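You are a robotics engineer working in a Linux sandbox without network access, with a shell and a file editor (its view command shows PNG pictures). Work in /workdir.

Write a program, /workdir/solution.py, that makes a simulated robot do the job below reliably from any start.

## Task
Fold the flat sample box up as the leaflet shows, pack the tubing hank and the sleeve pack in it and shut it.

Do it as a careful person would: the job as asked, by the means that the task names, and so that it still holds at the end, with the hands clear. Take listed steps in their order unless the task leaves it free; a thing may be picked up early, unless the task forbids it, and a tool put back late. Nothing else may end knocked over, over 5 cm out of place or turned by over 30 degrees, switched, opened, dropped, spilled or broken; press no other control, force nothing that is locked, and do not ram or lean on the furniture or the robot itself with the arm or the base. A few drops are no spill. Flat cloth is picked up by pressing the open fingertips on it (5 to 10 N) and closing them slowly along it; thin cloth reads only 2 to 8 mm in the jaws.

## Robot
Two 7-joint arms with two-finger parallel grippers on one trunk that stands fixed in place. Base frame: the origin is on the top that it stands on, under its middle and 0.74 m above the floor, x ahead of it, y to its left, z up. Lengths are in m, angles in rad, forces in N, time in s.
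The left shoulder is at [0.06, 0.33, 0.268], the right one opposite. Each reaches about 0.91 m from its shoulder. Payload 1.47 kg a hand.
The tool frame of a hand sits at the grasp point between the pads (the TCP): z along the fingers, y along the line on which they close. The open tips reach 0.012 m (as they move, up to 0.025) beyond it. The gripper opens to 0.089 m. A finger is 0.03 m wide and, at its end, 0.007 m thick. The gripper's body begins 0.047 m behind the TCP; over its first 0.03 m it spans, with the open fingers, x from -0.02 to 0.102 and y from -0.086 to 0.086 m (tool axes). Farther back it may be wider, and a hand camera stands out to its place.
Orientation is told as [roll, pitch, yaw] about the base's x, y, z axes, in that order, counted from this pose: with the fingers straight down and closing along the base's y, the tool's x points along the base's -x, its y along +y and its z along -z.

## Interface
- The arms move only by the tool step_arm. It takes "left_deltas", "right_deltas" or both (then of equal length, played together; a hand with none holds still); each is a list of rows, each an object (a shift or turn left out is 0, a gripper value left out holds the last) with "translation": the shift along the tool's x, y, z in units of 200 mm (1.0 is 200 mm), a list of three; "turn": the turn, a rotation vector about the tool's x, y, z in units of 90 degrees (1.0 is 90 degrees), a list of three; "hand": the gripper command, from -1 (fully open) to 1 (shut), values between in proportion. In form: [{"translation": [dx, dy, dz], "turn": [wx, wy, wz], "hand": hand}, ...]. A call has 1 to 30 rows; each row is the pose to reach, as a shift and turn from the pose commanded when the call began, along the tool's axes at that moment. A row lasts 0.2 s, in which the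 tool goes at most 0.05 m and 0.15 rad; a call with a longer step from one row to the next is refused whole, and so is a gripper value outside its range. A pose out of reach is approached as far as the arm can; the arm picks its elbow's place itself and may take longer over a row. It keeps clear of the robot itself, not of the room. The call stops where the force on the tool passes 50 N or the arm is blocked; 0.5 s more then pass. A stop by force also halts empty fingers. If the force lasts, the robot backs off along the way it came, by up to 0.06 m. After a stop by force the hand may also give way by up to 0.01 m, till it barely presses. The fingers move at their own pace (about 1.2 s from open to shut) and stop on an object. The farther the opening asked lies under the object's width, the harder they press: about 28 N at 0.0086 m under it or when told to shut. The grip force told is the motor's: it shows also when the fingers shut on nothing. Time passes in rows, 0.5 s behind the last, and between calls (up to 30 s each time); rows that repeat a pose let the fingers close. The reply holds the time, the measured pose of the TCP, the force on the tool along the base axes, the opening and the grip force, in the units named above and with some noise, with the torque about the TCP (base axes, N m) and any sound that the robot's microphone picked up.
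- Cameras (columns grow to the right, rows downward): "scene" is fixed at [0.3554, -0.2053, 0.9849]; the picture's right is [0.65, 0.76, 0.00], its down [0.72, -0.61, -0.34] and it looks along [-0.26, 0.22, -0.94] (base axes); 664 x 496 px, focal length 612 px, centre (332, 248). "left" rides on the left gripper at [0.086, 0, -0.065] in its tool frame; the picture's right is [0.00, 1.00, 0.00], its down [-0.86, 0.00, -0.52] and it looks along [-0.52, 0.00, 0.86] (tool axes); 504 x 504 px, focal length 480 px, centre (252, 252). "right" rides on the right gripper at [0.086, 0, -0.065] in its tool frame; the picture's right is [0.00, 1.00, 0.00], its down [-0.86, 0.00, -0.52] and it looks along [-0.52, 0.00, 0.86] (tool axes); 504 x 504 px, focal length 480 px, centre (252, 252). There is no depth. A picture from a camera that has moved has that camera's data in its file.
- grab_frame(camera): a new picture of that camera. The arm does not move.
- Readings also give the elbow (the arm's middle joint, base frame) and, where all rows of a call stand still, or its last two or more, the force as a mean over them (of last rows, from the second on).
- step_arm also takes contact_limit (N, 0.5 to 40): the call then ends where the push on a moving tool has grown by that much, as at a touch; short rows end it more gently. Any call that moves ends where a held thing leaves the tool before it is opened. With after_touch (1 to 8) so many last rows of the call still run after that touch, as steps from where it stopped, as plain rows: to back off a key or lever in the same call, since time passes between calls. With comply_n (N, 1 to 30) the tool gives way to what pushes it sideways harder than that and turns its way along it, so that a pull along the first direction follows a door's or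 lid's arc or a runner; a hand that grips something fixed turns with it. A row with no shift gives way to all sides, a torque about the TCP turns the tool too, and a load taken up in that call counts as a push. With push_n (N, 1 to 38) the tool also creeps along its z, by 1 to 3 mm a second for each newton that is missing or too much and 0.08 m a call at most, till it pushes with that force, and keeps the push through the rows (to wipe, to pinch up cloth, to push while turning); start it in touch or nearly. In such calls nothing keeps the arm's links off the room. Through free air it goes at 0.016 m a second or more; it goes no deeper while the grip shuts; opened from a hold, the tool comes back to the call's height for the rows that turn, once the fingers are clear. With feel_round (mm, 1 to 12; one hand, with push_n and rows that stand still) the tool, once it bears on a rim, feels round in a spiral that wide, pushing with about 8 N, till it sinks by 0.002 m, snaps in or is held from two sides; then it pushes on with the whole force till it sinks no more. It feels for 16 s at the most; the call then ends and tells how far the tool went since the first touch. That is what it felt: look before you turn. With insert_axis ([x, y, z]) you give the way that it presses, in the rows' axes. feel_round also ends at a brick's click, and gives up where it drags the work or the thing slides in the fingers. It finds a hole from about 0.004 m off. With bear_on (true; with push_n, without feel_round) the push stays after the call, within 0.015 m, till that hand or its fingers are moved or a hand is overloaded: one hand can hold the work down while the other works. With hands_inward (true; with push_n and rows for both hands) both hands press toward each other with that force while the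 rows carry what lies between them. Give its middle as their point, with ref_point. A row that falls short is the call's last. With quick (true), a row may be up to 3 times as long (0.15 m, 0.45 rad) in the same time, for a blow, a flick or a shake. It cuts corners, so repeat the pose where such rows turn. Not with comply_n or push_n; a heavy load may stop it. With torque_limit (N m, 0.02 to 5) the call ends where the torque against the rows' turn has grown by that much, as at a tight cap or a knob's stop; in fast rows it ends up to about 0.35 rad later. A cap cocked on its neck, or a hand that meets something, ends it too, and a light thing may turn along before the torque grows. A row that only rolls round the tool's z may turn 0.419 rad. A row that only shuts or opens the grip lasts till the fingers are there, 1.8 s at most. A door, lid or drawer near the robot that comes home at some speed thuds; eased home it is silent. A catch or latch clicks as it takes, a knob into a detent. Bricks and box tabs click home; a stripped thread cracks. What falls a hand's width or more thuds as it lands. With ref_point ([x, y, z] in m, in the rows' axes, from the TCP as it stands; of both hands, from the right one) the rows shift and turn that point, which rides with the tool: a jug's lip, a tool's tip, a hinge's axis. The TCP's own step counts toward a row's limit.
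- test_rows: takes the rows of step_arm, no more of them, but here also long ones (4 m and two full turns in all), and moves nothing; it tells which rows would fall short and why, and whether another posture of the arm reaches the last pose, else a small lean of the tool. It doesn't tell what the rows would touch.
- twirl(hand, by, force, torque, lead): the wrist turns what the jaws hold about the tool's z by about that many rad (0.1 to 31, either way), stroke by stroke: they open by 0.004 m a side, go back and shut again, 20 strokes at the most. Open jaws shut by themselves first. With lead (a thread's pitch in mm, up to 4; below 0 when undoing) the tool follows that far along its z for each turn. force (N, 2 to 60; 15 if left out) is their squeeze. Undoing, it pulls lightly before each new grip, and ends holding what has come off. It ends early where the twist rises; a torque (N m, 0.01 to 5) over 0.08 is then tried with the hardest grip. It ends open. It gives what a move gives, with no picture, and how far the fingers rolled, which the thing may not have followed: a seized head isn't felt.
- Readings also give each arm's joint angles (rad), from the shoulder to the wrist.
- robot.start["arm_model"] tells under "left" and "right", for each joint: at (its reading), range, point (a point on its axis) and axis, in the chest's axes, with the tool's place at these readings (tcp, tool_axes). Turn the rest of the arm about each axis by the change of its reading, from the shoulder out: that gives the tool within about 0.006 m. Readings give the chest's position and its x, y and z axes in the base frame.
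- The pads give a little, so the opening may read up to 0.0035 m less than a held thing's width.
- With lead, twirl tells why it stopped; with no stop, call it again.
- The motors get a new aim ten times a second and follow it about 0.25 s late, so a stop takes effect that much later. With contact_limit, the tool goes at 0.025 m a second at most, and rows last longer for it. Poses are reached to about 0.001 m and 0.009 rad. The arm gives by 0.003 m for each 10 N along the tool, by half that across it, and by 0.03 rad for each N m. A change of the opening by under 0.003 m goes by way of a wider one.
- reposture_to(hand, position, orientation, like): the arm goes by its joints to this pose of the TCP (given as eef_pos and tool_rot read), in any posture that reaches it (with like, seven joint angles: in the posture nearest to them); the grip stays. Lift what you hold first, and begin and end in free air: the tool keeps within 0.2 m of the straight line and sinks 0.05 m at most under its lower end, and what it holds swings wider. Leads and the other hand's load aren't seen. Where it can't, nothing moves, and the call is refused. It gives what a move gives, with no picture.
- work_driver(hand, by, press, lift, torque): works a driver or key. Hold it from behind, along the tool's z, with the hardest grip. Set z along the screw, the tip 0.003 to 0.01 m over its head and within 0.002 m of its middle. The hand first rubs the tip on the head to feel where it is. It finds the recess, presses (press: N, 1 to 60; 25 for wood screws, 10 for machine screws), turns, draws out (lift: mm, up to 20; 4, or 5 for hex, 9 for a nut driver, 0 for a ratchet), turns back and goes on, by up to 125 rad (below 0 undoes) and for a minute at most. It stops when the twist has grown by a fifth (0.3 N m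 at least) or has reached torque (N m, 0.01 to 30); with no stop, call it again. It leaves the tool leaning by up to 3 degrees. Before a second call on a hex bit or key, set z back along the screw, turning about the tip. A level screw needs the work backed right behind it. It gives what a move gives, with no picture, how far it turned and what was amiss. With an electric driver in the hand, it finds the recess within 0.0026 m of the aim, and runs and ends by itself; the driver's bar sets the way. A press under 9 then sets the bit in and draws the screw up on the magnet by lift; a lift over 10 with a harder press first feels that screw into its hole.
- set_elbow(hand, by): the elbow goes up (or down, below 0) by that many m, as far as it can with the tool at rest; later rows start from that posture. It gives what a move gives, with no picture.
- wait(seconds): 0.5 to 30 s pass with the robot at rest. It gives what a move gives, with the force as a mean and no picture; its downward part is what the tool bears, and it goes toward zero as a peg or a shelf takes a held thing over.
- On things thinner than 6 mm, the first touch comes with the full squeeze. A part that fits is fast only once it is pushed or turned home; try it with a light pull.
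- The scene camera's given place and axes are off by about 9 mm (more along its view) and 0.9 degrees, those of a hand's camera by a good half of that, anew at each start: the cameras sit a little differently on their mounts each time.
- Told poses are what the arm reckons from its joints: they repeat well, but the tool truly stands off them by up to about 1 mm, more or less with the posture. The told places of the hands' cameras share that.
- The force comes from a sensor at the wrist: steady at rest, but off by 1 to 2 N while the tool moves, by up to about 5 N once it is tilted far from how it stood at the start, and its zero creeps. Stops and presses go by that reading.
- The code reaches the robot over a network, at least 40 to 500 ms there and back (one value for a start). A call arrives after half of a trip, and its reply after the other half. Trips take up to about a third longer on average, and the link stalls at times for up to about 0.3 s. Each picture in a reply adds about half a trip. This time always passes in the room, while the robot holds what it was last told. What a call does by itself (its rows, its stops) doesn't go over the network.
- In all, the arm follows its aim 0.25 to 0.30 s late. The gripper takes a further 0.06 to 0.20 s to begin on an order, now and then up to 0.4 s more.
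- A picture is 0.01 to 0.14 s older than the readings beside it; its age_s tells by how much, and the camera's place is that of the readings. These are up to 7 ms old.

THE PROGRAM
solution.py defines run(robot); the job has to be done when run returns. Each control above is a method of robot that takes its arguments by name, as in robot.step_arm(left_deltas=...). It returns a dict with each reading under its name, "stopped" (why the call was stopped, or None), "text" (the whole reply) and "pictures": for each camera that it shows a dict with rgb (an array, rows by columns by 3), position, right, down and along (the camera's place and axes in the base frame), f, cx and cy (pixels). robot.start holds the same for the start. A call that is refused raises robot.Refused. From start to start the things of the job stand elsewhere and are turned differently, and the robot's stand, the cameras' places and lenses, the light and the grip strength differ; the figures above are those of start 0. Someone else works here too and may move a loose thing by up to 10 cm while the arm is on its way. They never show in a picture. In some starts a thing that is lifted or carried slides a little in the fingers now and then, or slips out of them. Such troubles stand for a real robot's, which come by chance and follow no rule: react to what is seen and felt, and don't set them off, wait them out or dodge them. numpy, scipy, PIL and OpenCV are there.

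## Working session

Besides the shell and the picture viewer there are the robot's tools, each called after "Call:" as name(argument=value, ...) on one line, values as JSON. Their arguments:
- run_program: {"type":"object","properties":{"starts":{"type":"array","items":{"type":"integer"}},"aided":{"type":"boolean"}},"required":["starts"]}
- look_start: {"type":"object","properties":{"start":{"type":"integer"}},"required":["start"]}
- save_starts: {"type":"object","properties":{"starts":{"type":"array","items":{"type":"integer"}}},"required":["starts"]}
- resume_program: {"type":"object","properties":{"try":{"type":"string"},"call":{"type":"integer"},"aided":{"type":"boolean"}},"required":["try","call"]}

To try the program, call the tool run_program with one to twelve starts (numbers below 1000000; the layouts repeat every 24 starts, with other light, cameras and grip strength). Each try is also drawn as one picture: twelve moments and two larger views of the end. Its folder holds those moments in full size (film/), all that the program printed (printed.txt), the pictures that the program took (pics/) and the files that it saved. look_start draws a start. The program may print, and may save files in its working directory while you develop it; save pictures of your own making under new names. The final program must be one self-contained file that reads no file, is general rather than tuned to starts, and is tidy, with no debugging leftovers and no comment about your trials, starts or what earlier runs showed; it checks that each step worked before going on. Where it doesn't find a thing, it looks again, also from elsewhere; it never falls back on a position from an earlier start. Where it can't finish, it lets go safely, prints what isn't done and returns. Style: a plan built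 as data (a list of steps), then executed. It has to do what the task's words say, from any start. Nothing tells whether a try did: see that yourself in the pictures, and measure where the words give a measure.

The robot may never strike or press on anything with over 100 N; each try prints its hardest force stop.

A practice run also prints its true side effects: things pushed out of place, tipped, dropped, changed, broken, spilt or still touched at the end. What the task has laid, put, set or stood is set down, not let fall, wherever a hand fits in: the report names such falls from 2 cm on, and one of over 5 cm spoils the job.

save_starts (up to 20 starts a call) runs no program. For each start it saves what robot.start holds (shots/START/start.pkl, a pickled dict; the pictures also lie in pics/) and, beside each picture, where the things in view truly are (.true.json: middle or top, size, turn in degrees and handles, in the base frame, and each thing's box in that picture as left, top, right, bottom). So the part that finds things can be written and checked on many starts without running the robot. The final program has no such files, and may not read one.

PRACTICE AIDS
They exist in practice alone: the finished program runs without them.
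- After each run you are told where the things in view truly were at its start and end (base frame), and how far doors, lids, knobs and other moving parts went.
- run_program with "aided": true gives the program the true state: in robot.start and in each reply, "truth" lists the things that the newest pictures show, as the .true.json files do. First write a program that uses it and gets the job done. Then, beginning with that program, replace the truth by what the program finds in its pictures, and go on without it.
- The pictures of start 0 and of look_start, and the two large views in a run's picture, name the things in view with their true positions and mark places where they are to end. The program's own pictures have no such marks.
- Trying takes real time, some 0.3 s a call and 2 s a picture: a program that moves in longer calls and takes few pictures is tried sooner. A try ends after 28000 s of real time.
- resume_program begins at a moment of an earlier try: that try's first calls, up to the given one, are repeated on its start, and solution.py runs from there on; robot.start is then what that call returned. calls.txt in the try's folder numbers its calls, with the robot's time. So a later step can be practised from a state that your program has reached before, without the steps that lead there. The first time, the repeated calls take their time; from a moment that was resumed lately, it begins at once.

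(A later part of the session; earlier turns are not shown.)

```bash
cd /workdir && cat dev/job.py
```

```text
# ---------------------------------------------------------------- the job

@dataclass(frozen=True)
class Hold:
    """Shut fingers that hold the box down at a point of it, pushing a little toward azimuth brace."""
    hand: str
    x: float
    y: float
    axes: np.ndarray
    brace: float
    z: float = 3

    def tip(self, above=0):
        return [self.x, self.y, self.z + finger_drop(self.axes) + above]


@dataclass(frozen=True)
class Crease:
    """A crease at distance hinge toward azimuth az, its panel's length, and where along it and how turned the fingers work."""
    panel: str
    hand: str
    az: float
    hinge: float
    length: float
    along: float
    twist: float
    push: float = 16   # N against the panel's edge, to lift it
    knee: float = 0    # how far on a second crease lies, which gives way once the first stands upright


@dataclass(frozen=True)
class Step:
    """What to do, where the box must lie for it, and the angles of the creases that show that it worked."""
    name: str
    act: object
    args: tuple = ()
    place: Frame = None
    angles: dict = field(default_factory=dict)


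HANDLES = {'inner wall': ('right', -10, -60.5, 0), 'left side': ('right', -81.5, 0, -90), 'right side': ('left', 81.5, 0, -90)}
# Shutting: back wall, lid, the rear fingertip's distance from the lid's crease, the tool's lean, mm per row, rows to wait
SWEEP = [*[(back, 0, 92, 0, 12, 0) for back in range(17, 89, 6)], *[(89, lid, 95, 0, 10, 0) for lid in range(2, 36, 6)]]
TUCK = [*[(89, lid, 95, 0, 5, 0) for lid in (40, 45, 50, 55)], (90, 60, 85, -6, 5, 0), (90, 68, 70, -10, 5, 3),
        (90, 69, 55, -6, 3, 4), (90, 69, 43, -3, 3, 4), (90, 76, 41, -3.5, 2, 4), (90, 82, 41, -1.5, 2, 4), (90, 87, 43, 2, 2, 0),
        (90, 86, 62, 3, 4, 2), (90, 87, 95, 3, 5, 0), (90, 92, 95, 3, 1.5, 3)]


class Job:
    def __init__(self, robot):
        self.robot = robot
        self.arms = Arms(robot)
        self.eyes = Eyes(robot, self.arms)
        self.box = None
        self.angles = {name: 0 for name in PANELS if name != 'floor'}
        self.things = {}
        self.packed = set()
        self.shunned = set()
        self.doubted = None
        D.job = self  # DEV

    # ---- carrying out a step

    def carry_out(self, step):
        for _ in range(4):
            if step.place:
                self.prepare(step)
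            if self.attempt(step.act, *step.args, expect=step.angles) and self.shows(step.angles):
                self.doubted = None
                return
        raise Failed('four attempts did not do it')

    def attempt(self, act, *args, expect=None):
        """Does one thing, withdraws the hands and looks. Tells whether nothing went amiss."""
        log('ACT', act.__name__, *[getattr(a, 'panel', getattr(a, 'name', '')) for a in args])  # DEV
        worked = True
        try:
            act(self, *args)
        except (Failed, self.robot.Refused) as why:
            print(f'{act.__name__}: {why}')
            log('NOTE', act.__name__, str(why)[:150])  # DEV
            worked = False
        self.withdraw()
        if self.box:
            self.look(expect or {})
        return worked

    def shows(self, angles):
        return all(abs(self.angles[name] - angle) < 14 for name, angle in angles.items())

    def prepare(self, step):
        """Gets loose things out of the way and the box to its place."""
        for _ in range(14):
            area = work_area(self.box, self.angles, step.place)
            in_the_way = [thing for thing, place in self.things.items()
                          if thing not in self.packed and thing not in step.args and in_area(area, thing, place)]
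            if in_the_way:
                self.attempt(Job.put_aside, in_the_way[0])
            elif not self.box.near(step.place, 8, 4):
                self.attempt(Job.move_box, step.place)
            else:
                return
        raise Failed('the box could not be brought to where the hands can work on it')

    # ---- moving about and looking

    def go(self, hand, *ways, **options):
        return self.arms.go({hand: list(ways)}, **options)

    def at(self, tip, axes, **options):
        return self.box.way(tip, axes, **options)

    def cruise(self, way):
        """That pose, high enough over the box to swing about."""
        z = max(140, box_points(self.angles)[:, 2].max() + 75, way.tip[2])
        return replace(way, tip=np.array([*way.tip[:2], z]), step=40, wait=0)

    def set_gaps(self, gaps):
        changes = {hand: [replace(self.arms.aim[hand], gap=gap, wait=0)] for hand, gap in gaps.items() if gap != self.arms.order[hand]}
        if changes:
            self.arms.go(changes)

    def travel(self, ways):
        """Swings the hands to these poses, each as soon as the other is out of its way. A hand with none waits aside."""
        waiting = {hand: ways.get(hand, ASIDE[hand]) for hand in HANDS}
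        for attempt in range(4):
            for hand in sorted(waiting, key=lambda hand: -apart(waiting[hand], self.arms.aim[OTHER[hand]])):
                aim, way = self.arms.aim[hand], waiting[hand]
                try:
                    if np.linalg.norm(aim.tip - way.tip) > 5 or np.abs(aim.axes - way.axes).max() > 0.05:
                        self.arms.swing(hand, way)
                    del waiting[hand]
                except self.robot.Refused as why:
                    log('NOTE refused', hand, str(why)[:120])  # DEV
                    if attempt:
                        self.go(hand, Way(aim.tip + [35, 0, 30] + SHOULDER[hand] * [0, 0.05, 0], attitude(azimuth(aim.axes[:, 0]))))
            if not waiting:
                return
        raise Failed('the arms found no way there')

    def approach(self, ways):
        """Brings the hands over their places of work and makes sure that the box still lies as it was seen."""
        self.set_gaps({hand: way.gap for hand, way in ways.items()})
        self.travel({hand: self.cruise(way) for hand, way in ways.items()})
        self.confirm(next(iter(ways)))

    def confirm(self, hand):
        """A glance raises the alarm, unless a full look has just shown the same alarm to be false."""
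        cleared = self.doubted and self.doubted.near(self.box, 3, 1.5)
        if not cleared and not self.eyes.confirms(self.eyes.view(hand), self.box, self.angles):
            self.doubted = self.box
            raise Failed('the box is no longer where it was seen')

    def lower(self, paths):
        if not self.arms.go(paths, contact_limit=10):
            raise Failed('the fingers came down on something')

    def withdraw(self):
        """Lets go, takes the strain off fingers that press without dragging the card, and lifts the hands."""
        arms = self.arms
        self.set_gaps({hand: min(arms.gap(hand) + 14, FULL_GAP) for hand in HANDS if arms.holds(hand)})
        for aside in (0, 50, 50):
            eased = {hand: Way(arms.measured(hand).tip + UP, arms.aim[hand].axes, step=4) for hand in HANDS}
            high = {hand: self.cruise(way).shifted([0, math.copysign(aside, SHOULDER[hand][1]), 0]) for hand, way in eased.items()}
            paths = {hand: [way, way.shifted(20 * UP, step=15), high[hand].shifted(
                         max(0, 35 - apart(*high.values())) * heading(azimuth(way.tip - eased[OTHER[hand]].tip)))]
                     for hand, way in eased.items() if aside or way.tip[2] < high[hand].tip[2] - 5}
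            with contextlib.suppress(Failed):
                if not paths or arms.go(paths):
                    return
        raise Failed('the hands could not be lifted off the work')

    def views(self, ways):
        self.travel(ways)
        self.set_gaps(dict.fromkeys(ways, FULL_GAP))
        return [self.eyes.view(hand) for hand in ways]

    def note_things(self, views):
        for thing in THINGS:
            place = self.eyes.find(views, thing, self.things.get(thing))
            if place:
                self.things[thing] = place

    def survey(self):
        """Finds the blank and the things, and learns from views all round how the cameras sit on the hands."""
        views = self.views(ASIDE)
        for ways in (*ACROSS, AT_BOX):
            views += self.views(ways)
        self.box = self.eyes.calibrate(views)
        if not self.box:
            raise Failed('the blank is nowhere to be seen')
        self.note_things(views)
        for thing in set(THINGS) - set(self.things):
            self.seek(thing)

    def look(self, expect):
        views = []
        for ways in (AT_BOX, *ACROSS, ASIDE):
            views += self.views(ways)
            seen = self.eyes.follow(views, self.box, self.angles, expect)
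            if seen:
                self.box, self.angles = seen
                self.note_things(views)
                return
        raise Failed('the box is nowhere to be seen')

    def seek(self, thing):
        """Looks for a thing near where it was last seen, from one place after another, and at last for it anywhere."""
        last, views, place = self.things.get(thing), [], None
        side = 'right' if last and last.y < 0 else 'left'
        for ways in ({side: ASIDE[side]}, AT_BOX, ASIDE, FARTHER_OUT, *ACROSS):
            if not place:
                views += self.views(ways)
                place = last and self.eyes.find(views[-len(ways):], thing, last)
        place = place or self.eyes.find(views, thing)
        if not place:
            raise Failed(f'the {thing.name} is nowhere to be seen')
        self.things[thing] = place
        return place

    # ---- moving the box

    def move_box(self, goal):
        walls = [panel for panel in HANDLES if self.angles[panel] > 75]
        if walls:
            self.slide_box(*HANDLES[walls[0]], goal)
        else:
            self.drag_blank(goal)

    def drag_blank(self, goal):
        paths, end = plan_drag(self.box, goal)
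        self.approach({hand: replace(path[0], gap=0) for hand, path in paths.items()})
        self.arms.go({hand: [path[0].shifted(45 * UP)] for hand, path in paths.items()})
        self.lower({hand: [path[0].shifted(4 * UP, wait=2)] for hand, path in paths.items()})
        for hand in HANDS:
            self.arms.tare(hand)
        self.arms.go({hand: [path[0].shifted(-UP, step=2, wait=1)] for hand, path in paths.items()})
        self.arms.press(dict.fromkeys(HANDS, 7 * UP))
        self.box = end
        self.arms.go({hand: [way.shifted(self.arms.aim[hand].tip - path[0].tip) for way in path] for hand, path in paths.items()})

    def slide_box(self, hand, x, y, cam, goal):
        """Pinches a standing wall and slides the box by it."""
        start, axes = self.box, attitude(cam)
        self.approach({hand: self.at([x, y, 14], axes, gap=28)})
        self.go(hand, self.at([x, y, 60], axes))
        self.lower({hand: [self.at([x, y, 14], axes)]})
        self.go(hand, self.at([x, y, 14], axes, gap=0))
        if self.arms.gap(hand) < 1:
            raise Failed('the fingers missed the wall')
        self.box = goal
        self.go(hand, *[start.toward(goal, t).way([x, y, 14], axes, step=12) for t in np.linspace(0, 1, 10)], holding=True)
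        self.go(hand, self.at([x, y, 14], axes, gap=28))

    # ---- folding

    def begin(self, hand, way, hold, newtons=33, brace=8):
        """Brings one hand over its work and holds the box down with the other."""
        self.approach({hand: way, hold.hand: self.at(hold.tip(), hold.axes, gap=0)})
        self.go(hold.hand, self.at(hold.tip(45), hold.axes))
        self.lower({hold.hand: [self.at(hold.tip(4), hold.axes, wait=2)]})
        self.arms.tare(hold.hand)
        self.go(hold.hand, self.at(hold.tip(-3), hold.axes, step=2, wait=1))
        self.arms.press({hold.hand: newtons * UP - brace * heading(self.box.yaw + hold.brace)})
        self.confirm(hand)

    def beside(self, crease):
        """Gives waypoints by the fingers' distance from the crease and their height over the table."""
        out, axes = heading(crease.az), attitude(crease.az + crease.twist)
        offset = out * (crease.hinge + finger_reach(axes, out)) + heading(crease.az + 90) * crease.along
        return lambda u, z, **options: self.at(offset + out * u + UP * z, axes, gap=0, **options)

    def lift_edge(self, crease):
        """Bears on the edge of a flat panel and takes it up by friction, till its crease is broken."""
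        hand, length, at, outward = crease.hand, crease.length, self.beside(crease), heading(self.box.yaw + crease.az)
        self.go(hand, at(length + 7, 70), at(length + 7, 8), at(length + 7, 2.5, step=3, wait=2))
        self.arms.tare(hand)
        self.go(hand, at(length + 7, -1, step=1), at(length + 3, -1, step=4))
        on_table = self.arms.aim[hand].tip[0] < TABLE_REACH - 10
        if not on_table:
            self.go(hand, at(length + 3, -4, step=0.75, wait=2))
            on_table = self.arms.force(hand)[2] > 5
        z = -1 if on_table else -4   # beyond the table's edge the card droops
        self.go(hand, at(length + 3, z, step=3), at(length - 2, z, step=2, wait=2))
        self.arms.press({hand: crease.push * outward + 3 * on_table * UP, OTHER[hand]: 33 * UP - 8 * outward})
        start = self.arms.aim[hand]
        self.go(hand, *[start.shifted(length * ((cos(a) - 1) * outward + sin(a) * UP), step=4) for a in range(3, 52, 3)])
        if np.linalg.norm(self.arms.force(hand)) < 1.8:
            raise Failed('the finger slid off the edge')

    def get_behind(self, crease, lifted):
        at, length = self.beside(crease), crease.length
        away = [at(length * cos(50) + 4, length * sin(50) + 3, step=5), at(length + 7, length * sin(50) + 3, step=15)]
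        self.go(crease.hand, *(away if lifted else [at(length + 7, 70)]), at(length + 7, 5, step=20))

    def push_over(self, crease, angle):
        """Pushes a panel that stands up a little over to that angle, from where it springs back part of the way."""
        hand, length, at, arm = crease.hand, crease.length, self.beside(crease), 0.8 * crease.length
        ways = [at(length - 2, 5, step=10)]
        for a in range(25, 91, 13):
            ways.append(at(length * cos(a) + 1.5 * sin(a) - 4 + a / 30, np.clip(length * sin(a) - 9, 5, arm), step=8))
        for a in np.arange(angle, 95, -9)[::-1]:
            radius, height = arm - crease.knee, 1.5 + crease.knee
            ways.append(at(radius * cos(a) + 1.5 * sin(a) - 1.5, height + radius * sin(a) - 1.5 * cos(a), step=4 if a < 140 else 1))
        self.go(hand, *ways[:-1], replace(ways[-1], wait=4))
        if np.linalg.norm(self.arms.force(hand)) < 2:
            raise Failed('the finger slid off the panel')
        self.go(hand, at(5, arm + 3, step=15), at(length - 5, arm + 3, step=15), at(length, 70))

    def fold(self, crease, hold, angle):
        self.begin(crease.hand, self.beside(crease)(crease.length + 7, 0), hold)
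        flat = crease.length * sin(self.angles[crease.panel]) < 10
        if flat:
            self.lift_edge(crease)
        if not crease.knee:
            holder = self.arms.aim[hold.hand]
            self.go(hold.hand, holder.shifted((self.arms.measured(hold.hand).tip - holder.tip) / 2, step=3))
        self.get_behind(crease, flat)
        self.push_over(crease, angle)

    def fold_ears(self, side, hold):
        """Sweeps both ears of a standing side round to its inner face, then sets the side upright again."""
        hand, axes = OTHER[hold.hand], attitude(90 - 90 * side)

        def at(end, a, z=5.5, step=15, wait=0):
            normal = np.array([side * cos(a), end * sin(a), 0])
            return self.at(np.array([side * 81.5, end * 60.7, z]) + 28 * np.array([-side * sin(a), end * cos(a), 0])
                           + normal * (1.5 + finger_reach(axes, normal)), axes, step=step, gap=0, wait=wait)

        self.begin(hand, at(1, -62), hold, 17, 4)
        for end in (1, -1):
            self.go(hand, at(end, -62, 65, 40), *[at(end, a) for a in range(-62, 180, 15)], at(end, 180, step=5, wait=3),
                    *[at(end, a) for a in (150, 120, 90, 70)], at(end, 70, 65, 30))
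        self.go(hand, *[self.at([side * x, 0, z], axes, step=step, wait=wait) for x, z, step, wait in (
            (120, 65, 40, 0), (120, 33, 40, 0), (108, 33, 10, 0), (96.5, 33, 3, 5), (106, 33, 3, 0), (115, 70, 40, 0))])

    def roll_in(self, hold, gap=29):
        """Takes the front wall between the open jaws, stands it up, pinches the inner wall down and presses its tabs home."""
        def astride(y, z, lean, **options):
            middle = np.array([-10, y + gap / 2 * cos(lean), z + gap / 2 * sin(lean)])
            return self.at(middle, attitude(0, lean, -90), gap=gap, **options)

        def at(y, z, **options):
            return self.at([-10, y, z], attitude(0), **options)

        self.begin('right', astride(-150, 50, 55), hold)
        self.arms.sounds = ''
        if self.angles['inner wall'] < 80:
            self.go('right', astride(-150, 50, 55), astride(-135, 28, 55), astride(-110, 26, 55, step=10), astride(-67, 27, 55, step=4, wait=2))
            self.go('right', *[astride(y, z, lean, step=2) for y, z, lean in ((-66.5, 24, 42), (-66, 20, 33), (-65.5, 15, 15), (-66, 14, 0))])
            self.go('right', astride(-67, 9, 0, step=1.5), astride(-67, 2, 0, step=1.5, wait=2))
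            for opening, y in ((19, -57.5), (12, -60), (6, -60.5), (0, -60.5)):
                self.go('right', at(y, 3.5, gap=opening, step=1.5, wait=4))
            seated = self.arms.gap('right') < 12
            self.box = self.box.moved(y=self.box.to_local(self.arms.measured('right').tip)[1] + 61)
            self.go('right', at(-61, 3.5, gap=36 if seated else FULL_GAP))
            self.go('right', at(-61, 80, step=12))
            if not seated:
                raise Failed('the inner wall did not go down')
        self.go('right', at(-58, 80), at(-58, 60, gap=0, wait=3), at(-58, 47, step=4, wait=2), at(-58, 35, step=1, wait=4), at(-58, 70, step=10))
        if 'click' not in self.arms.sounds:
            raise Failed('the tabs did not click home')

    def lift_lid(self, hold):
        """Pinches the standing flap and lifts the lid by it, so that a finger fits behind the lid afterwards."""
        def on_flap(back, up=9, pull=0, **options):
            return self.at(on_panel('lid', {'back wall': back}, [39, 220.5 + pull, up]), attitude(0, min(back, 36), -90), **options)

        rest = max(0, round(self.angles['back wall'] + 0.75 * self.angles['lid']))
        self.begin('left', on_flap(rest, 60, 7, gap=36), hold, 22, 0)
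        self.go('left', on_flap(rest, 60, 7), on_flap(rest, 9, 7, step=15), on_flap(rest, gap=0, step=1, wait=4))
        if not self.arms.holds('left'):
            raise Failed('the fingers missed the flap')
        self.go('left', *[on_flap(a, pull=min(2.5, a / 4), step=10) for a in range(rest + 2, 58, 4)], on_flap(58, pull=2.5, step=5, wait=5))
        self.go('left', *[on_flap(a, step=15) for a in range(56, 23, -4)], on_flap(24, 9, 6, gap=36, step=1, wait=4), on_flap(24, 55, 6, step=15))

    def raise_back_wall(self, hold):
        """Gets a finger behind the lid and sweeps it up with the back wall."""
        def behind(back, lid, step):
            axes, angles = attitude(90, 20, 90), {'back wall': back, 'lid': lid}
            if back + lid < 70:
                edge = on_panel('lid', angles, [58, 222, 0])
                corner = edge + min(25, (edge[2] - 3 - 31 * sin(20)) / cos(20)) * axes[:, 2]
            else:
                corner = on_panel('lid', angles, [58, 197, 0])
            return self.at(corner + 15.5 * axes[:, 0], axes, step=step, gap=0)

        first, outward = max(7, round(self.angles['back wall']) - 5), heading(self.box.yaw + 90)
        start = behind(first, 0, 40).shifted(24 * outward)
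        self.begin('left', start, hold, 22, 0)
        self.go('left', start, *[behind(a, 0, 12) for a in range(first, 90, 5)], behind(90, 0, 12), replace(behind(90, 6, 8), wait=3),
                *[behind(a, 0, 20) for a in range(90, 24, -10)], behind(30, 0, 20).shifted(30 * outward))

    def shut_lid(self, hold, gap=76):
        """With the jaws open across the lid, the rear finger folds it down while the front one tucks the flap in."""
        def astride(back, lid, along, lean, step=40, wait=0):
            axes, angles = attitude(180, lean, 90), {'back wall': back, 'lid': lid}
            if back + lid + lean < 90:
                rear = on_panel('lid', angles, [10, 222, 0]) + (118 - along) * axes[:, 2]
            else:
                rear = on_panel('lid', angles, [10, 103 + along, 0])
            return self.at(rear - gap / 2 * axes[:, 1] + shortening(gap) * axes[:, 2], axes, gap=gap, step=step, wait=wait)

        back, lid = self.angles['back wall'] - 8, max(0, self.angles['lid'] - 8)
        start = astride(back, lid, 92, 0).shifted(8 * heading(self.box.yaw + 90))
        self.begin('left', start, hold, 27, 2)
        self.go('left', start, *[astride(row[0], max(lid, row[1]), *row[2:]) for row in SWEEP if row[0] > back + 2])
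        if not self.go('left', *[astride(*row) for row in TUCK], contact_limit=16):
            raise Failed('the lid caught on something')
        self.go('left', astride(90, 80, 95, 3, 5), astride(90, 80, 95, 3).shifted(110 * heading(self.box.yaw + 90) + 70 * UP, step=25))

    # ---- the things

    def obstacles(self, thing):
        box = self.box.to_base(box_points(self.angles))
        others = [place.to_base(other.points()) for other, place in self.things.items() if other is not thing]
        return cKDTree(np.concatenate([box[box[:, 2] > 5], *others]))

    def floor_under(self, place):
        return 3 * bool((np.abs(self.box.to_local([place.x, place.y, 0])[:2]) < (80, 62)).all())

    def put_aside(self, thing):
        source = self.seek(thing)
        spare = [place for place in SPARE_PLACES if not any(place.near(at, 105) for other, at in self.things.items() if other is not thing)]
        for side, grips in itertools.product((1, -1), (thing.grips, thing.awkward_grips)):
            for place in [place for place in spare if side * place.y * source.y >= 0]:
                plan = plan_carry(thing.turned(source), [place.moved(yaw=a) for a in (0, 180)], grips, self.obstacles(thing), self.shunned)
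                if plan:
                    return self.carry(thing, *plan)
        raise Failed(f'no hand can take the {thing.name}')

    def pack(self, thing, x, y, yaws):
        goals = [self.box.moved(x, y, yaw) for yaw in yaws]
        plan = plan_carry(thing.turned(self.seek(thing)), goals, thing.grips, self.obstacles(thing), self.shunned)
        if not plan:
            self.put_aside(thing)
            raise Failed(f'the {thing.name} had to be laid where a hand can take it to the box')
        self.carry(thing, *plan)
        self.withdraw()
        place = self.eyes.find(self.views(AT_BOX), thing, goals[0])
        if not place or not place.near(goals[0], 12):
            raise Failed(f'the {thing.name} does not lie in its place in the box')
        self.packed.add(thing)

    def carry(self, thing, hand, grip, lean, source, goal, clear):
        log('NOTE carry', hand, grip, lean, round(source.yaw), round(goal.yaw), round(clear))  # DEV
        self.set_gaps({hand: grip.opening})
        self.shunned.add((hand, grip, lean))   # till the arm has shown that it can take this pose
        self.travel({hand: self.cruise(grip.way(source, lean))})
        self.go(hand, grip.way(source, lean, 95 - 1.5 * lean))   # from there the camera has it in the middle of its picture
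        seen = self.eyes.find([self.eyes.view(hand)], thing, source)
        source = seen and thing.like(seen, source)
        if not source:
            raise Failed(f'the {thing.name} is no longer where it was seen')
        taken = grip.way(source, lean, self.floor_under(source))
        self.go(hand, taken.shifted(40 * UP))
        self.lower({hand: [replace(taken, wait=1)]})
        self.shunned.clear()
        self.go(hand, replace(taken, gap=grip.width - 8))
        if abs(self.arms.gap(hand) - grip.width + 1) > 5:
            raise Failed(f'the fingers did not get the {thing.name}')
        line = self.eyes.top_line(hand, thing)
        laid = replace(grip, askew=0).way(goal, lean, self.floor_under(goal))
        arc = round_shoulder(hand, taken.shifted(clear * UP), laid.shifted(clear * UP))
        for leg, way_back in (([replace(arc[0], step=10, wait=3)], []), (arc, arc[::-1])):
            self.go(hand, *leg, holding=True)
            if not self.arms.holds(hand):
                raise Failed(f'the {thing.name} slipped out of the fingers')
            if self.eyes.shift_of(hand, thing, line) > 30:
                self.set_down(hand, grip, [way.shifted(20 * UP) for way in way_back], taken)
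                raise Failed(f'the {thing.name} slid in the fingers')
        self.set_down(hand, grip, [], laid)
        self.things[thing] = goal

    def set_down(self, hand, grip, ways, place):
        self.go(hand, *ways, replace(place, tip=np.array([*place.tip[:2], min(self.arms.aim[hand].tip[2], place.tip[2] + 55)]), step=15), holding=True)
        self.go(hand, place.shifted(0.5 * UP, wait=1), holding=True, contact_limit=6)
        self.set_gaps({hand: grip.width + 9})
```

```bash
cd /workdir && cat dev/steps.py && cat dev/core.py
```

```text
# ---------------------------------------------------------------- the plan

ON_FLOOR_LEFT = Hold('right', -26, 20, attitude(205, 30, 205), 0)
ON_FLOOR_RIGHT = Hold('left', 26, 20, attitude(-25, 30, -25), 180)
ON_FLOOR_BACK = Hold('left', 5, 26, attitude(60, 32, 60), -90)
ON_FLOOR_FRONT = Hold('right', 34, -8, attitude(-90, 20, -90), 90)
ON_LID_RIGHT = Hold('right', 26, 172, attitude(0, 28, 0), 180)
ON_LID_LEFT = Hold('left', -26, 172, attitude(180, 28, 180), 0)
ON_LID_FRONT = Hold('right', 39, 130, attitude(0, 28, -90), 90)
ON_SIDE_TOP = Hold('right', 92.7, -30, attitude(0, 28, 0), 180, z=29)

PLAN = [
    Step('find the blank, the hank and the pack', Job.survey),
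    Step('raise the right side', Job.fold, (Crease('right side', 'left', 0, 81.5, 39, 20, -15), ON_FLOOR_LEFT, 164),
         SIDES_PLACE, {'right side': 87}),
    Step('raise the left side', Job.fold, (Crease('left side', 'right', 180, 81.5, 39, -20, 15), ON_FLOOR_RIGHT, 164),
         SIDES_PLACE, {'left side': 87}),
    Step('fold the right ears in', Job.fold_ears, (1, ON_FLOOR_LEFT), SIDES_PLACE, {'right front ear': 90, 'right back ear': 90}),
    Step('fold the left ears in', Job.fold_ears, (-1, ON_FLOOR_RIGHT), SIDES_PLACE, {'left front ear': 90, 'left back ear': 90}),
    Step('raise the front wall', Job.fold, (Crease('front wall', 'right', -90, 64, 82.5, 0, 15, push=8.5, knee=39.2), ON_FLOOR_BACK, 180),
         FRONT_PLACE, {'front wall': 41, 'wall top': 47}),
    Step('roll the inner wall in', Job.roll_in, (ON_FLOOR_BACK,), FRONT_PLACE, {'front wall': 89, 'wall top': 84, 'inner wall': 95}),
    Step('fold the left wing', Job.fold, (Crease('left wing', 'left', 180, 77, 30, -172, -15), ON_LID_RIGHT, 174),
         LID_PLACE, {'left wing': 92}),
    Step('fold the flap', Job.fold, (Crease('flap', 'left', 90, 221, 30.5, -39, -15), ON_LID_FRONT, 117), LID_PLACE, {'flap': 57}),
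    Step('fold the right wing', Job.fold, (Crease('right wing', 'right', 0, 77, 30, 172, 15), ON_LID_LEFT, 177),
         LID_PLACE, {'right wing': 92}),
    Step('lift the lid off the table', Job.lift_lid, (ON_FLOOR_FRONT,), LID_PLACE, {'back wall': 22}),
    Step('raise the back wall', Job.raise_back_wall, (ON_FLOOR_FRONT,), LID_PLACE, {'back wall': 38}),
    Step('pack the tubing hank', Job.pack, (HANK, -25, 2, (-90, -50, -130, 90)), LID_PLACE),
    Step('pack the sleeve pack', Job.pack, (PACK, 44, 2, (90, -90)), LID_PLACE),
    Step('shut the lid', Job.shut_lid, (ON_SIDE_TOP,), LID_PLACE, {'back wall': 87, 'lid': 93, 'flap': 87}),
]


def run(robot):
    job = Job(robot)
    for index, step in enumerate(PLAN):
        if index < D.first: continue  # DEV
        D.step = index  # DEV
        try:
            job.carry_out(step)
        except (Failed, robot.Refused) as why:
            print(f'Stopped, as {why}. Not done: ' + '; '.join(rest.name for rest in PLAN[index:]) + '.')
            log('NOTE STOPPED', step.name, why)  # DEV
            return
    print('The box is folded, packed and shut.')
import contextlib
import itertools
import math
import re
from dataclasses import dataclass, field, replace

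import cv2
import numpy as np
from scipy.spatial import cKDTree
from scipy.spatial.transform import Rotation

# ---------------------------------------------------------------- geometry (mm, degrees)

DOWN = np.diag([-1.0, 1.0, -1.0])   # tool axes with the fingers straight down
TIP = 24.5                          # the shut fingertips, beyond the TCP
WRIST = 271                         # the wrist, behind them
SHOULDER = {'left': np.array([60.0, 330, 268]), 'right': np.array([60.0, -330, 268])}
FULL_GAP = 88.7
UP = np.array([0.0, 0.0, 1.0])
HANDS = ('left', 'right')
OTHER = {'left': 'right', 'right': 'left'}
JOINT_GIVE = 1.3                    # mrad per newton metre
TOOL_GIVE = np.diag([0.1, 0.18, 0.22])   # mm per newton


def sin(a):
    return math.sin(math.radians(a))


def cos(a):
    return math.cos(math.radians(a))


def wrap(a):
    return (a + 180) % 360 - 180


def azimuth(v):
    return math.degrees(math.atan2(v[1], v[0]))


def heading(az):
    return np.array([cos(az), sin(az), 0.0])


def turn(axis, a):
    return Rotation.from_euler(axis, a, degrees=True).as_matrix()


def rotvec(matrix):
    return Rotation.from_matrix(matrix).as_rotvec()


def attitude(cam, lean=0, to=0):
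    """Tool axes: the camera's side faces azimuth cam, then the wrist leans toward azimuth to."""
    return turn('z', to) @ turn('y', lean) @ turn('z', cam + 180 - to) @ DOWN


@dataclass(frozen=True)
class Way:
    """A waypoint of the shut fingertips; step is the travel per row, wait the rows spent there."""
    tip: np.ndarray
    axes: np.ndarray
    step: float = 40
    gap: float = None
    wait: int = 0

    def shifted(self, by, **changes):
        return replace(self, tip=self.tip + by, **changes)


@dataclass(frozen=True)
class Frame:
    """A place on the table."""
    x: float = 0
    y: float = 0
    yaw: float = 0

    @property
    def axes(self):
        return turn('z', self.yaw)

    def to_base(self, p):
        return np.asarray(p, float) @ self.axes.T + [self.x, self.y, 0]

    def to_local(self, p):
        return (np.asarray(p, float) - [self.x, self.y, 0]) @ self.axes

    def moved(self, x=0, y=0, yaw=0):
        return Frame(*self.to_base([x, y, 0])[:2], self.yaw + yaw)

    def way(self, tip, axes, **options):
        return Way(self.to_base(tip), self.axes @ axes, **options)

    def toward(self, goal, share):
        return Frame(self.x + share * (goal.x - self.x), self.y + share * (goal.y - self.y),
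                     self.yaw + share * wrap(goal.yaw - self.yaw))

    def near(self, other, mm, degrees=180):
        return math.hypot(self.x - other.x, self.y - other.y) <= mm and abs(wrap(self.yaw - other.yaw)) <= degrees


class Failed(Exception):
    """A step did not work."""


# ---------------------------------------------------------------- where the hands can go

COLUMNS = [(0, 0, 47, 0, 90), (0, 0, 22, 0, 900), (42, 0, 32, 85, 120), (-50, 0, 36, 85, 135),   # x, y, radius, foot, top
           (60, 330, 64, 0, 560), (60, -330, 64, 0, 560)]


def shortening(gap):
    """How far the open fingertips stay behind the shut ones."""
    return 54.3 - math.sqrt(55 ** 2 - (gap / 2 - 9) ** 2)


def hand_balls(way, gap):
    """The middles and radii of balls that enclose the hand."""
    balls = np.array([(x, s * y, z, r) for s in (1, -1) for x, y, z, r in (
        *[(x, gap / 2 + 4, z, 9) for x in (-8, 8) for z in (-8, -24)],
        (0, gap / 2 + 8, -44, 17), (0, 33 + 0.38 * gap, -78, 22), (0, 20, -135, 40))]
        + [(84, 0, -104, 27), (-42, 0, -122, 26), (0, 0, -200, 46), (0, 0, -WRIST, 50)])
    return way.tip + balls[:, :3] @ way.axes.T, balls[:, 3]


def apart(one, other):
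    """The room between two hands in these poses."""
    (places, radii), (others, other_radii) = hand_balls(one, 0), hand_balls(other, 0)
    return (np.linalg.norm(places[:, None] - others, axis=2) - radii[:, None] - other_radii).min()


def leeway(hand, way, gap=0):
    """Roughly how many mm a pose lies inside what the arm can do and clear of the robot's own parts and the table."""
    wrist = way.tip - WRIST * way.axes[:, 2]
    reach = wrist - SHOULDER[hand]
    forearm = reach - 297 * UP
    places, radii = hand_balls(way, gap)
    arm = np.linspace(SHOULDER[hand], wrist, 12)
    slack = [np.linalg.norm(reach) - 203, 640 - np.linalg.norm(reach), np.hypot(arm[:, 0], arm[:, 1]).min() - 105,
             2 * (160 - abs(wrap(azimuth(reach) - azimuth(way.axes[:, 0])))),
             4 * (math.degrees(math.acos(forearm @ way.axes[:, 2] / np.linalg.norm(forearm))) - 14),
             3 * (places[:, 2] - radii - 4)[radii > 20].min()]
    for x, y, radius, foot, top in COLUMNS:
        aside = np.hypot(places[:, 0] - x, places[:, 1] - y) - radius
        beyond = np.maximum(np.maximum(foot - places[:, 2], places[:, 2] - top), 0)
        slack.append((np.hypot(np.maximum(aside, 0), beyond) - radii).min())
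    return min(slack)


def round_shoulder(hand, start, end, count=6):
    """Waypoints on an arc round the shoulder, along which the tool only turns about the vertical."""
    a, b = (start.tip - SHOULDER[hand]), (end.tip - SHOULDER[hand])
    sweep = wrap(azimuth(b) - azimuth(a))
    spin = sweep + wrap(azimuth(end.axes[:, 0]) - azimuth(b)) - wrap(azimuth(start.axes[:, 0]) - azimuth(a))
    return [Way(SHOULDER[hand] + heading(azimuth(a) + t * sweep) * ((1 - t) * np.hypot(*a[:2]) + t * np.hypot(*b[:2]))
                + UP * ((1 - t) * a[2] + t * b[2]), turn('z', t * spin) @ start.axes, step=25)
            for t in np.linspace(0, 1, count + 1)]


# ---------------------------------------------------------------- the arms

class Arms:
    """Plays waypoints on the robot and keeps track of what it was last told."""

    def __init__(self, robot):
        self.robot = robot
        self.reply = robot.start
        self.models = robot.start.get('arm_model') or MODELS
        self.aim = {hand: self.measured(hand) for hand in HANDS}
        self.zero = {hand: np.zeros(3) for hand in HANDS}
        self.order = dict.fromkeys(HANDS)
        self.sounds = ''

    def measured(self, hand):
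        axes = Rotation.from_euler('xyz', self.reply[hand + '_tool_rot']).as_matrix() @ DOWN
        return Way(1000 * np.array(self.reply[hand + '_eef_pos']) + TIP * axes[:, 2], axes)

    def force(self, hand):
        return np.array(self.reply.get(hand + '_mean force', self.reply[hand + '_force'])) - self.zero[hand]

    def tare(self, hand):
        self.zero[hand] = self.zero[hand] + self.force(hand)

    def gap(self, hand):
        return 1000 * self.reply[hand + '_finger_gap']

    def holds(self, hand):
        """Whether something keeps the fingers from closing as far as they were told to."""
        return self.order[hand] is not None and self.gap(hand) > self.order[hand] + 1.2

    @staticmethod
    def between(start, ways):
        """One waypoint per row."""
        out = []
        for way in ways:
            spin = rotvec(start.axes.T @ way.axes)
            count = max(1, math.ceil(np.linalg.norm(way.tip - start.tip) / way.step),
                        math.ceil(np.linalg.norm(spin) / 0.14))
            for k in range(1, count + 1):
                axes = start.axes @ Rotation.from_rotvec(spin * k / count).as_matrix()
                out.append(Way(start.tip + (way.tip - start.tip) * k / count, axes, gap=way.gap))
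            out += [out[-1]] * way.wait
            start = way
        return out

    def rows(self, hand, ways):
        start, out = self.aim[hand], []
        for way in ways:
            shift = way.tip - TIP * way.axes[:, 2] - start.tip + TIP * start.axes[:, 2]
            out.append({'translation': (start.axes.T @ shift / 200).tolist(),
                        'turn': (rotvec(start.axes.T @ way.axes) / (math.pi / 2)).tolist()})
            if way.gap not in (None, self.order[hand]):   # the same order again would open the fingers for a moment
                self.order[hand] = way.gap
                out[-1]['hand'] = float(np.clip(1 - 2 * way.gap / FULL_GAP, -1, 1))
        return out

    def go(self, paths, holding=False, **options):
        """Plays {hand: waypoints}. Returns False where a contact_limit ended the move."""
        paths = {hand: self.between(self.aim[hand], ways) for hand, ways in paths.items()}
        count = max(map(len, paths.values()))
        paths = {hand: ways + ways[-1:] * (count - len(ways)) for hand, ways in paths.items()}
        done = 0
        while done < count:
            part = {hand: ways[done:done + 30] for hand, ways in paths.items()}
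            self.reply = self.robot.step_arm(
                **{hand + '_deltas': self.rows(hand, ways) for hand, ways in part.items()}, **options)
            self.sounds += self.reply['text']
            self.aim.update({hand: ways[-1] for hand, ways in part.items()})
            DBG(self, paths)  # DEV
            stopped = self.reply['stopped'] or ('out of reach' in self.reply['text'] and 'out of reach')
            if stopped:
                meant, self.aim = self.aim, {hand: self.measured(hand) for hand in HANDS}
                for hand in paths:
                    if abs(self.gap(hand) - (self.order[hand] or 0)) > 6:
                        self.order[hand] = None
                if 'left the tool' in stopped and not holding:
                    # A finger that slides off the card counts as losing a hold: take the move up again.
                    row = int(re.search(r'row (\d+)', stopped).group(1))
                    for hand in set(HANDS) - set(paths):
                        self.go({hand: [replace(meant[hand], gap=None, step=4, wait=1)]})
                    return self.go({hand: ways[done + row - 1:] for hand, ways in paths.items()}, **options)
                if 'contact_limit' in options and self.reply['stopped']:
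                    return False
                raise Failed('a move fell short: ' + stopped)
            done += 30
        return True

    def swing(self, hand, way):
        """Goes there by the joints, through free air, and ends with the elbow up and the wrist unflipped."""
        side = 1 if hand == 'right' else -1
        reach = way.tip - WRIST * way.axes[:, 2] - SHOULDER[hand]
        facing, camera = azimuth(reach), azimuth(way.axes[:, 0])
        like = [side * facing / 3, -15, side * facing * 2 / 3, 150, 0, 40, side * wrap(facing - camera)]
        self.reply = self.robot.reposture_to(
            hand=hand, position=((way.tip - TIP * way.axes[:, 2]) / 1000).tolist(), like=np.radians(like).tolist(),
            orientation=Rotation.from_matrix(way.axes @ DOWN.T).as_euler('xyz').tolist())
        self.aim[hand] = self.measured(hand)
        DBG(self, [hand], q=True)  # DEV

    def give(self, hand):
        """The matrix by which the fingertips yield to a force, in the arm's present posture."""
        model, tool = self.models[hand], self.aim[hand].axes
        tip = self.measured(hand).tip / 1000 - self.reply['chest position']
        axes, shift, levers = np.eye(3), np.zeros(3), []
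        for point, axis, by in zip(model['point'], model['axis'], np.subtract(self.reply[hand + '_joint angles'], model['at'])):
            levers.append(np.cross(axes @ axis, tip - axes @ point - shift))
            bend = Rotation.from_rotvec(np.multiply(axis, by)).as_matrix()
            axes, shift = axes @ bend, shift + axes @ (point - bend @ point)
        return JOINT_GIVE * np.transpose(levers) @ levers + tool @ TOOL_GIVE @ tool.T

    def press(self, wanted):
        """Shifts the hands, which are in touch or nearly, till each feels its force: {hand: force}."""
        for attempt in range(9):
            paths = {}
            for hand, force in wanted.items():
                miss = self.force(hand) - force
                if np.linalg.norm(miss) > (1.2 + 0.1 * np.linalg.norm(force)) * (1 + attempt // 5):
                    by = self.give(hand) @ miss
                    by *= min(0.9 if attempt < 3 else 0.6, 9 / np.linalg.norm(by))
                    paths[hand] = [self.aim[hand].shifted(by, step=1.5, gap=None, wait=2)]
            if not paths:
                return
            self.go(paths)
        raise Failed('the fingers found nothing firm to bear on')
```

```bash
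cd /workdir && cat dev/model.py dev/plan.py
```

```text
# ---------------------------------------------------------------- the box

def mirrored(half):
    return half + [(-x, y) for x, y in reversed(half)]


def blank_panels():
    """name: (parent, a point of the crease, the way the panel runs from it, outline), all as the blank lies flat.

    The box's x runs along the front wall, its y from the front wall to the lid, from the middle of the floor."""
    panels = {
        'floor': (None, None, None, mirrored([(81.5, -64), (81.5, 64)])),
        'front wall': ('floor', (0, -64), (0, -1), mirrored([(83, -64), (83, -103.2)])),
        'wall top': ('front wall', (0, -103.2), (0, -1), mirrored([(79, -103.2), (79, -110.1)])),
        'inner wall': ('wall top', (0, -110.1), (0, -1), mirrored([(79, -110.1), (76, -146.5)])),
        'back wall': ('floor', (0, 64), (0, 1), mirrored([(81.5, 64), (81.5, 103)])),
        'lid': ('back wall', (0, 103), (0, 1), mirrored([(77, 103), (77, 221)])),
        'flap': ('lid', (0, 221), (0, 1), mirrored([(72, 221), (60, 251.5)])),
    }
    for s, side in ((1, 'right'), (-1, 'left')):
        def flip(points):
            return [(s * x, y) for x, y in points]
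        panels[side + ' side'] = ('floor', (s * 81.5, 0), (s, 0),
                                  flip([(81.5, -60.7), (120.5, -60.7), (120.5, 60.7), (81.5, 60.7)]))
        panels[side + ' front ear'] = (side + ' side', (0, -60.7), (0, -1),
                                       flip([(84, -60.7), (119.5, -60.7), (119.5, -90), (108.5, -110), (84, -110)]))
        panels[side + ' back ear'] = (side + ' side', (0, 60.7), (0, 1),
                                      flip([(84, 60.7), (119.5, 60.7), (119.5, 86), (108.5, 105.5), (84, 105.5)]))
        panels[side + ' wing'] = ('lid', (s * 77, 0), (s, 0),
                                  flip([(77, 109), (85, 111), (95, 120), (107, 143), (107, 202), (77, 213)]))
    return panels


PANELS = blank_panels()


def panel_pose(name, angles):
    """The turn and shift that take a panel from the flat blank to its place, given the creases' angles."""
    parent, point, runs, _ = PANELS[name]
    if parent is None:
        return np.eye(3), np.zeros(3)
    axes, shift = panel_pose(parent, angles)
    pivot = np.array([*point, 1.5])
    fold = Rotation.from_rotvec(np.cross([*runs, 0], [0, 0, 1]) * math.radians(angles.get(name, 0))).as_matrix()
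    return axes @ fold, shift + axes @ (pivot - fold @ pivot)


def on_panel(name, angles, points):
    axes, shift = panel_pose(name, angles)
    return np.asarray(points, float) @ axes.T + shift


def prism(outline, foot, top):
    return np.array([(x, y, z) for z in (foot, top) for x, y in outline], float)


def spread(outline, z, spacing=10):
    """Points all over a convex outline, at that height."""
    corners = np.array(outline, float)
    rim = np.concatenate([np.linspace(a, b, int(math.dist(a, b) / spacing) + 1, endpoint=False)
                          for a, b in zip(corners, np.roll(corners, -1, 0))])
    grid = [p for p in itertools.product(*[np.arange(low + spacing, high, spacing) for low, high in zip(rim.min(0), rim.max(0))])
            if cv2.pointPolygonTest(corners.astype(np.float32), p, True) > spacing / 2]
    return np.array([(x, y, z) for x, y in (*rim, *grid)])


PANEL_SOLIDS = [(name, prism(panel[3], 0, 3)) for name, panel in PANELS.items()] + [
    ('inner wall', prism([(s * x, y) for x, y in ((26, -146), (29, -149.3), (61, -149.3), (64, -146))], 0, 3)) for s in (1, -1)]
PANEL_POINTS = {name: spread(panel[3], 1.5) for name, panel in PANELS.items()}


def box_points(angles):
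    return np.concatenate([on_panel(name, angles, points) for name, points in PANEL_POINTS.items()])


# ---------------------------------------------------------------- the things to pack

@dataclass(frozen=True)
class Grip:
    """How a thing is taken, in its own frame: where, with the camera's side toward which azimuth, and its width there."""
    x: float
    y: float
    cam: float
    width: float
    opening: float
    askew: float = 0   # by this much the closing jaws turn it

    def way(self, place, lean, z=0, **options):
        axes = attitude(self.cam + self.askew, lean, self.cam + self.askew)
        return place.way([self.x, self.y, z + 2 + finger_drop(axes)], axes, **options)


@dataclass(frozen=True, eq=False)
class Thing:
    name: str
    solids: list        # the corners of its convex parts
    radius: float
    alike: int          # it looks the same when turned by that much
    grips: list
    awkward_grips: list
    plain_from: float   # under this height its colour can't be relied on

    def points(self):
        corners = np.concatenate(self.solids)
        return spread(cv2.convexHull(np.float32(corners[:, :2]))[:, 0], corners[:, 2].max())

    def turned(self, place):
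        return [place.moved(yaw=a) for a in range(0, 360, self.alike)]

    def like(self, place, other):
        """That place, turned as nearly like the other as makes no difference, or None if they are not close."""
        place = replace(place, yaw=other.yaw) if self.alike < 180 else place
        return next((turned for turned in self.turned(place) if turned.near(other, 12, 9)), None)


HANK_SECTION = ((20, 8.5), (23, 15), (31, 17), (39, 15), (42, 8.5), (39, 2), (23, 2))
HANK = Thing('tubing hank', [np.array([r * heading(a) + z * UP for r, z in HANK_SECTION for a in (start, start + 20)])
                             for start in range(0, 360, 20)], 42, 20,
             [Grip(0, 30.5, cam, 22, 37) for cam in (0, 180)], [], 0)
PACK = Thing('sleeve pack', [prism(mirrored([(35, -20), (35, 20)]), 0, 25)], 40, 180,
             [Grip(0, 0, cam, 40, 64) for cam in (0, 180)] + [Grip(0, 0, cam, 70, 88) for cam in (90, -90)],
             [Grip(x, 0, cam, 40, 80, askew) for cam in (0, 180) for x in (-18, 0, 18) for askew in (-24, 0, 24)], 15)
THINGS = (HANK, PACK)


# ---------------------------------------------------------------- choosing how to reach

TABLE_REACH = 303                    # nothing is pressed or set down farther ahead than this
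SIDES_PLACE = Frame(248, 0, 90)      # where the box lies while its sides, its front and its lid are worked on
FRONT_PLACE = Frame(240, -5, 38)
LID_PLACE = Frame(208, -60, 0)
SPARE_PLACES = [Frame(x, s * y, 90) for x, y in ((255, 305), (275, 297), (170, 285)) for s in (1, -1)]
BLANK_MIDDLE = 45                    # along the box's y
PRESS_POINTS = [(s * x, y, 3) for s in (1, -1) for x, y in (
    (101, -85), (101, -35), (101, 0), (101, 35), (101, 83), (45, -128), (55, -83), (55, 130), (55, 195), (91, 172), (40, 236))]


def finger_reach(axes, direction):
    """How far the shut fingers stand out from their middle in that direction."""
    x, y, _ = np.abs(direction @ axes)
    return max(15.5 * x + 6.5 * y, 8 * x + 12.5 * y)


def finger_drop(axes):
    """How far the lowest corner of the shut fingertips lies under their middle."""
    return 15.5 * abs(axes[2, 0]) + 6.5 * abs(axes[2, 1])


def blank_between(start, goal, share):
    """A place of the box as it turns about the blank's middle on the way to the goal."""
    return start.moved(y=BLANK_MIDDLE).toward(goal.moved(y=BLANK_MIDDLE), share).moved(y=-BLANK_MIDDLE)


def plan_drag(start, goal):
    """The paths of two fingers that press on the flat blank and take it as far toward the goal as they can, and its place then."""
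    def path(point, share, count):
        places = [blank_between(start, goal, t) for t in np.linspace(0, share, count)]
        attitudes = [turn('z', place.yaw - places[count // 2].yaw) @ attitude(0, 8) for place in places]
        return [Way(place.to_base(point) - 15.5 * axes[:, 0], axes) for place, axes in zip(places, attitudes)]

    for share in (1, 0.8, 0.6, 0.45, 0.33, 0.25, 0.18, 0.12):
        paths = {point: path(point, share, 7) for point in PRESS_POINTS}
        room = {(hand, point): min(min(leeway(hand, way), TABLE_REACH - 12 - way.tip[0], 30) for way in paths[point])
                for hand in HANDS for point in PRESS_POINTS}
        pairs = [(min(room['left', a], room['right', b]) + math.dist(a, b) / 5, a, b)
                 for a, b in itertools.permutations(PRESS_POINTS, 2)
                 if min(room['left', a], room['right', b]) > 8 and math.dist(a, b) > 190
                 and all(one.tip[1] - other.tip[1] > 155 for one, other in zip(paths[a], paths[b]))]
        if pairs:
            points = dict(zip(HANDS, max(pairs)[1:]))
            length = max(6 * math.dist(paths[point][0].tip, paths[point][1].tip) for point in points.values())
            return {hand: path(point, share, int(length / 4) + 2) for hand, point in points.items()}, blank_between(start, goal, share)
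    raise Failed('the hands cannot reach the blank')


def work_area(start, angles, goal):
    """The floor plan of what the box sweeps over on its way to the goal and as it is folded, as a polygon."""
    flat, shares = box_points({}), np.linspace(0, 1, 12)
    points = [blank_between(start, goal, t).to_base(box_points(angles)) for t in shares]
    points += [SIDES_PLACE.toward(FRONT_PLACE, t).to_base(flat) for t in shares]
    points += [FRONT_PLACE.toward(LID_PLACE, t).to_base(flat[flat[:, 1] > -65]) for t in shares]
    points.append(LID_PLACE.to_base([(20, 292, 0), (60, 292, 0), (-150, 185, 0), (150, 185, 0)]))   # the fingers at the flaps
    return cv2.convexHull(np.concatenate(points)[:, :2].astype(np.float32))


def in_area(area, thing, place):
    return cv2.pointPolygonTest(area, (place.x, place.y), True) > -thing.radius - 8


def plan_carry(sources, goals, grips, obstacles, shunned):
    """The hand, grip, lean, source, goal and height of the carry that leaves the arm the most leeway, or None."""
    def free(way, gap):
        places, radii = hand_balls(way, gap)
        return (obstacles.query(places)[0] > radii - 2).all()

    def height(source, goal):
        line = np.linspace([source.x, source.y], [goal.x, goal.y], 12)
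        passed = np.linalg.norm(obstacles.data[:, None, :2] - line, axis=2).min(1) < 95
        return obstacles.data[passed, 2].max(initial=-5) + 22

    best, heights = (-math.inf, None), {goal: height(sources[0], goal) for goal in goals}
    for hand, lean, grip, source in itertools.product(HANDS, (0, 10, 20, 28, 34, -15, -30), grips, sources):
        start = grip.way(source, lean)
        cost = abs(lean) / 2 + abs(grip.askew) / 3 + abs(grip.x) / 3 + 20 * (SHOULDER[hand][1] * source.y < 0)
        if 30 - cost <= best[0] or (hand, grip, lean) in shunned:
            continue
        first = min(leeway(hand, start, grip.opening), leeway(hand, start.shifted(70 * UP), grip.opening), 30)
        if first <= 0 or first - cost <= best[0] or not free(start, grip.opening):
            continue
        for goal, clear in heights.items():
            end = replace(grip, askew=0).way(goal, lean)
            arc = round_shoulder(hand, start.shifted(clear * UP), end.shifted(clear * UP))
            least = min(first, *[leeway(hand, way, grip.width) for way in (*arc, end)])
            if least > 0 and least - cost > best[0] and free(end.shifted(3 * UP), grip.width + 9):
                best = (least - cost, (hand, grip, lean, source, goal, clear))
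    return best[1]


def viewpoint(x, y, az, distance=420):
    """The pose from which a hand's camera looks down at that spot from azimuth az."""
    axes = attitude(az, 2, az)
    eye = np.array([x, y, 0]) + distance * (sin(33) * heading(az) + cos(33) * UP)
    return Way(eye - axes @ [86, 0, -65 - TIP], axes)


def both_ways(x, y, az):
    return {'left': viewpoint(x, y, az), 'right': viewpoint(x, -y, -az)}


AT_BOX = both_ways(215, 0, 65)
ASIDE = both_ways(175, 250, 10)
FARTHER_OUT = both_ways(230, 330, -10)
ACROSS = [{hand: way} for az in (-45, 10) for hand, way in both_ways(215, 0, az).items()]
```

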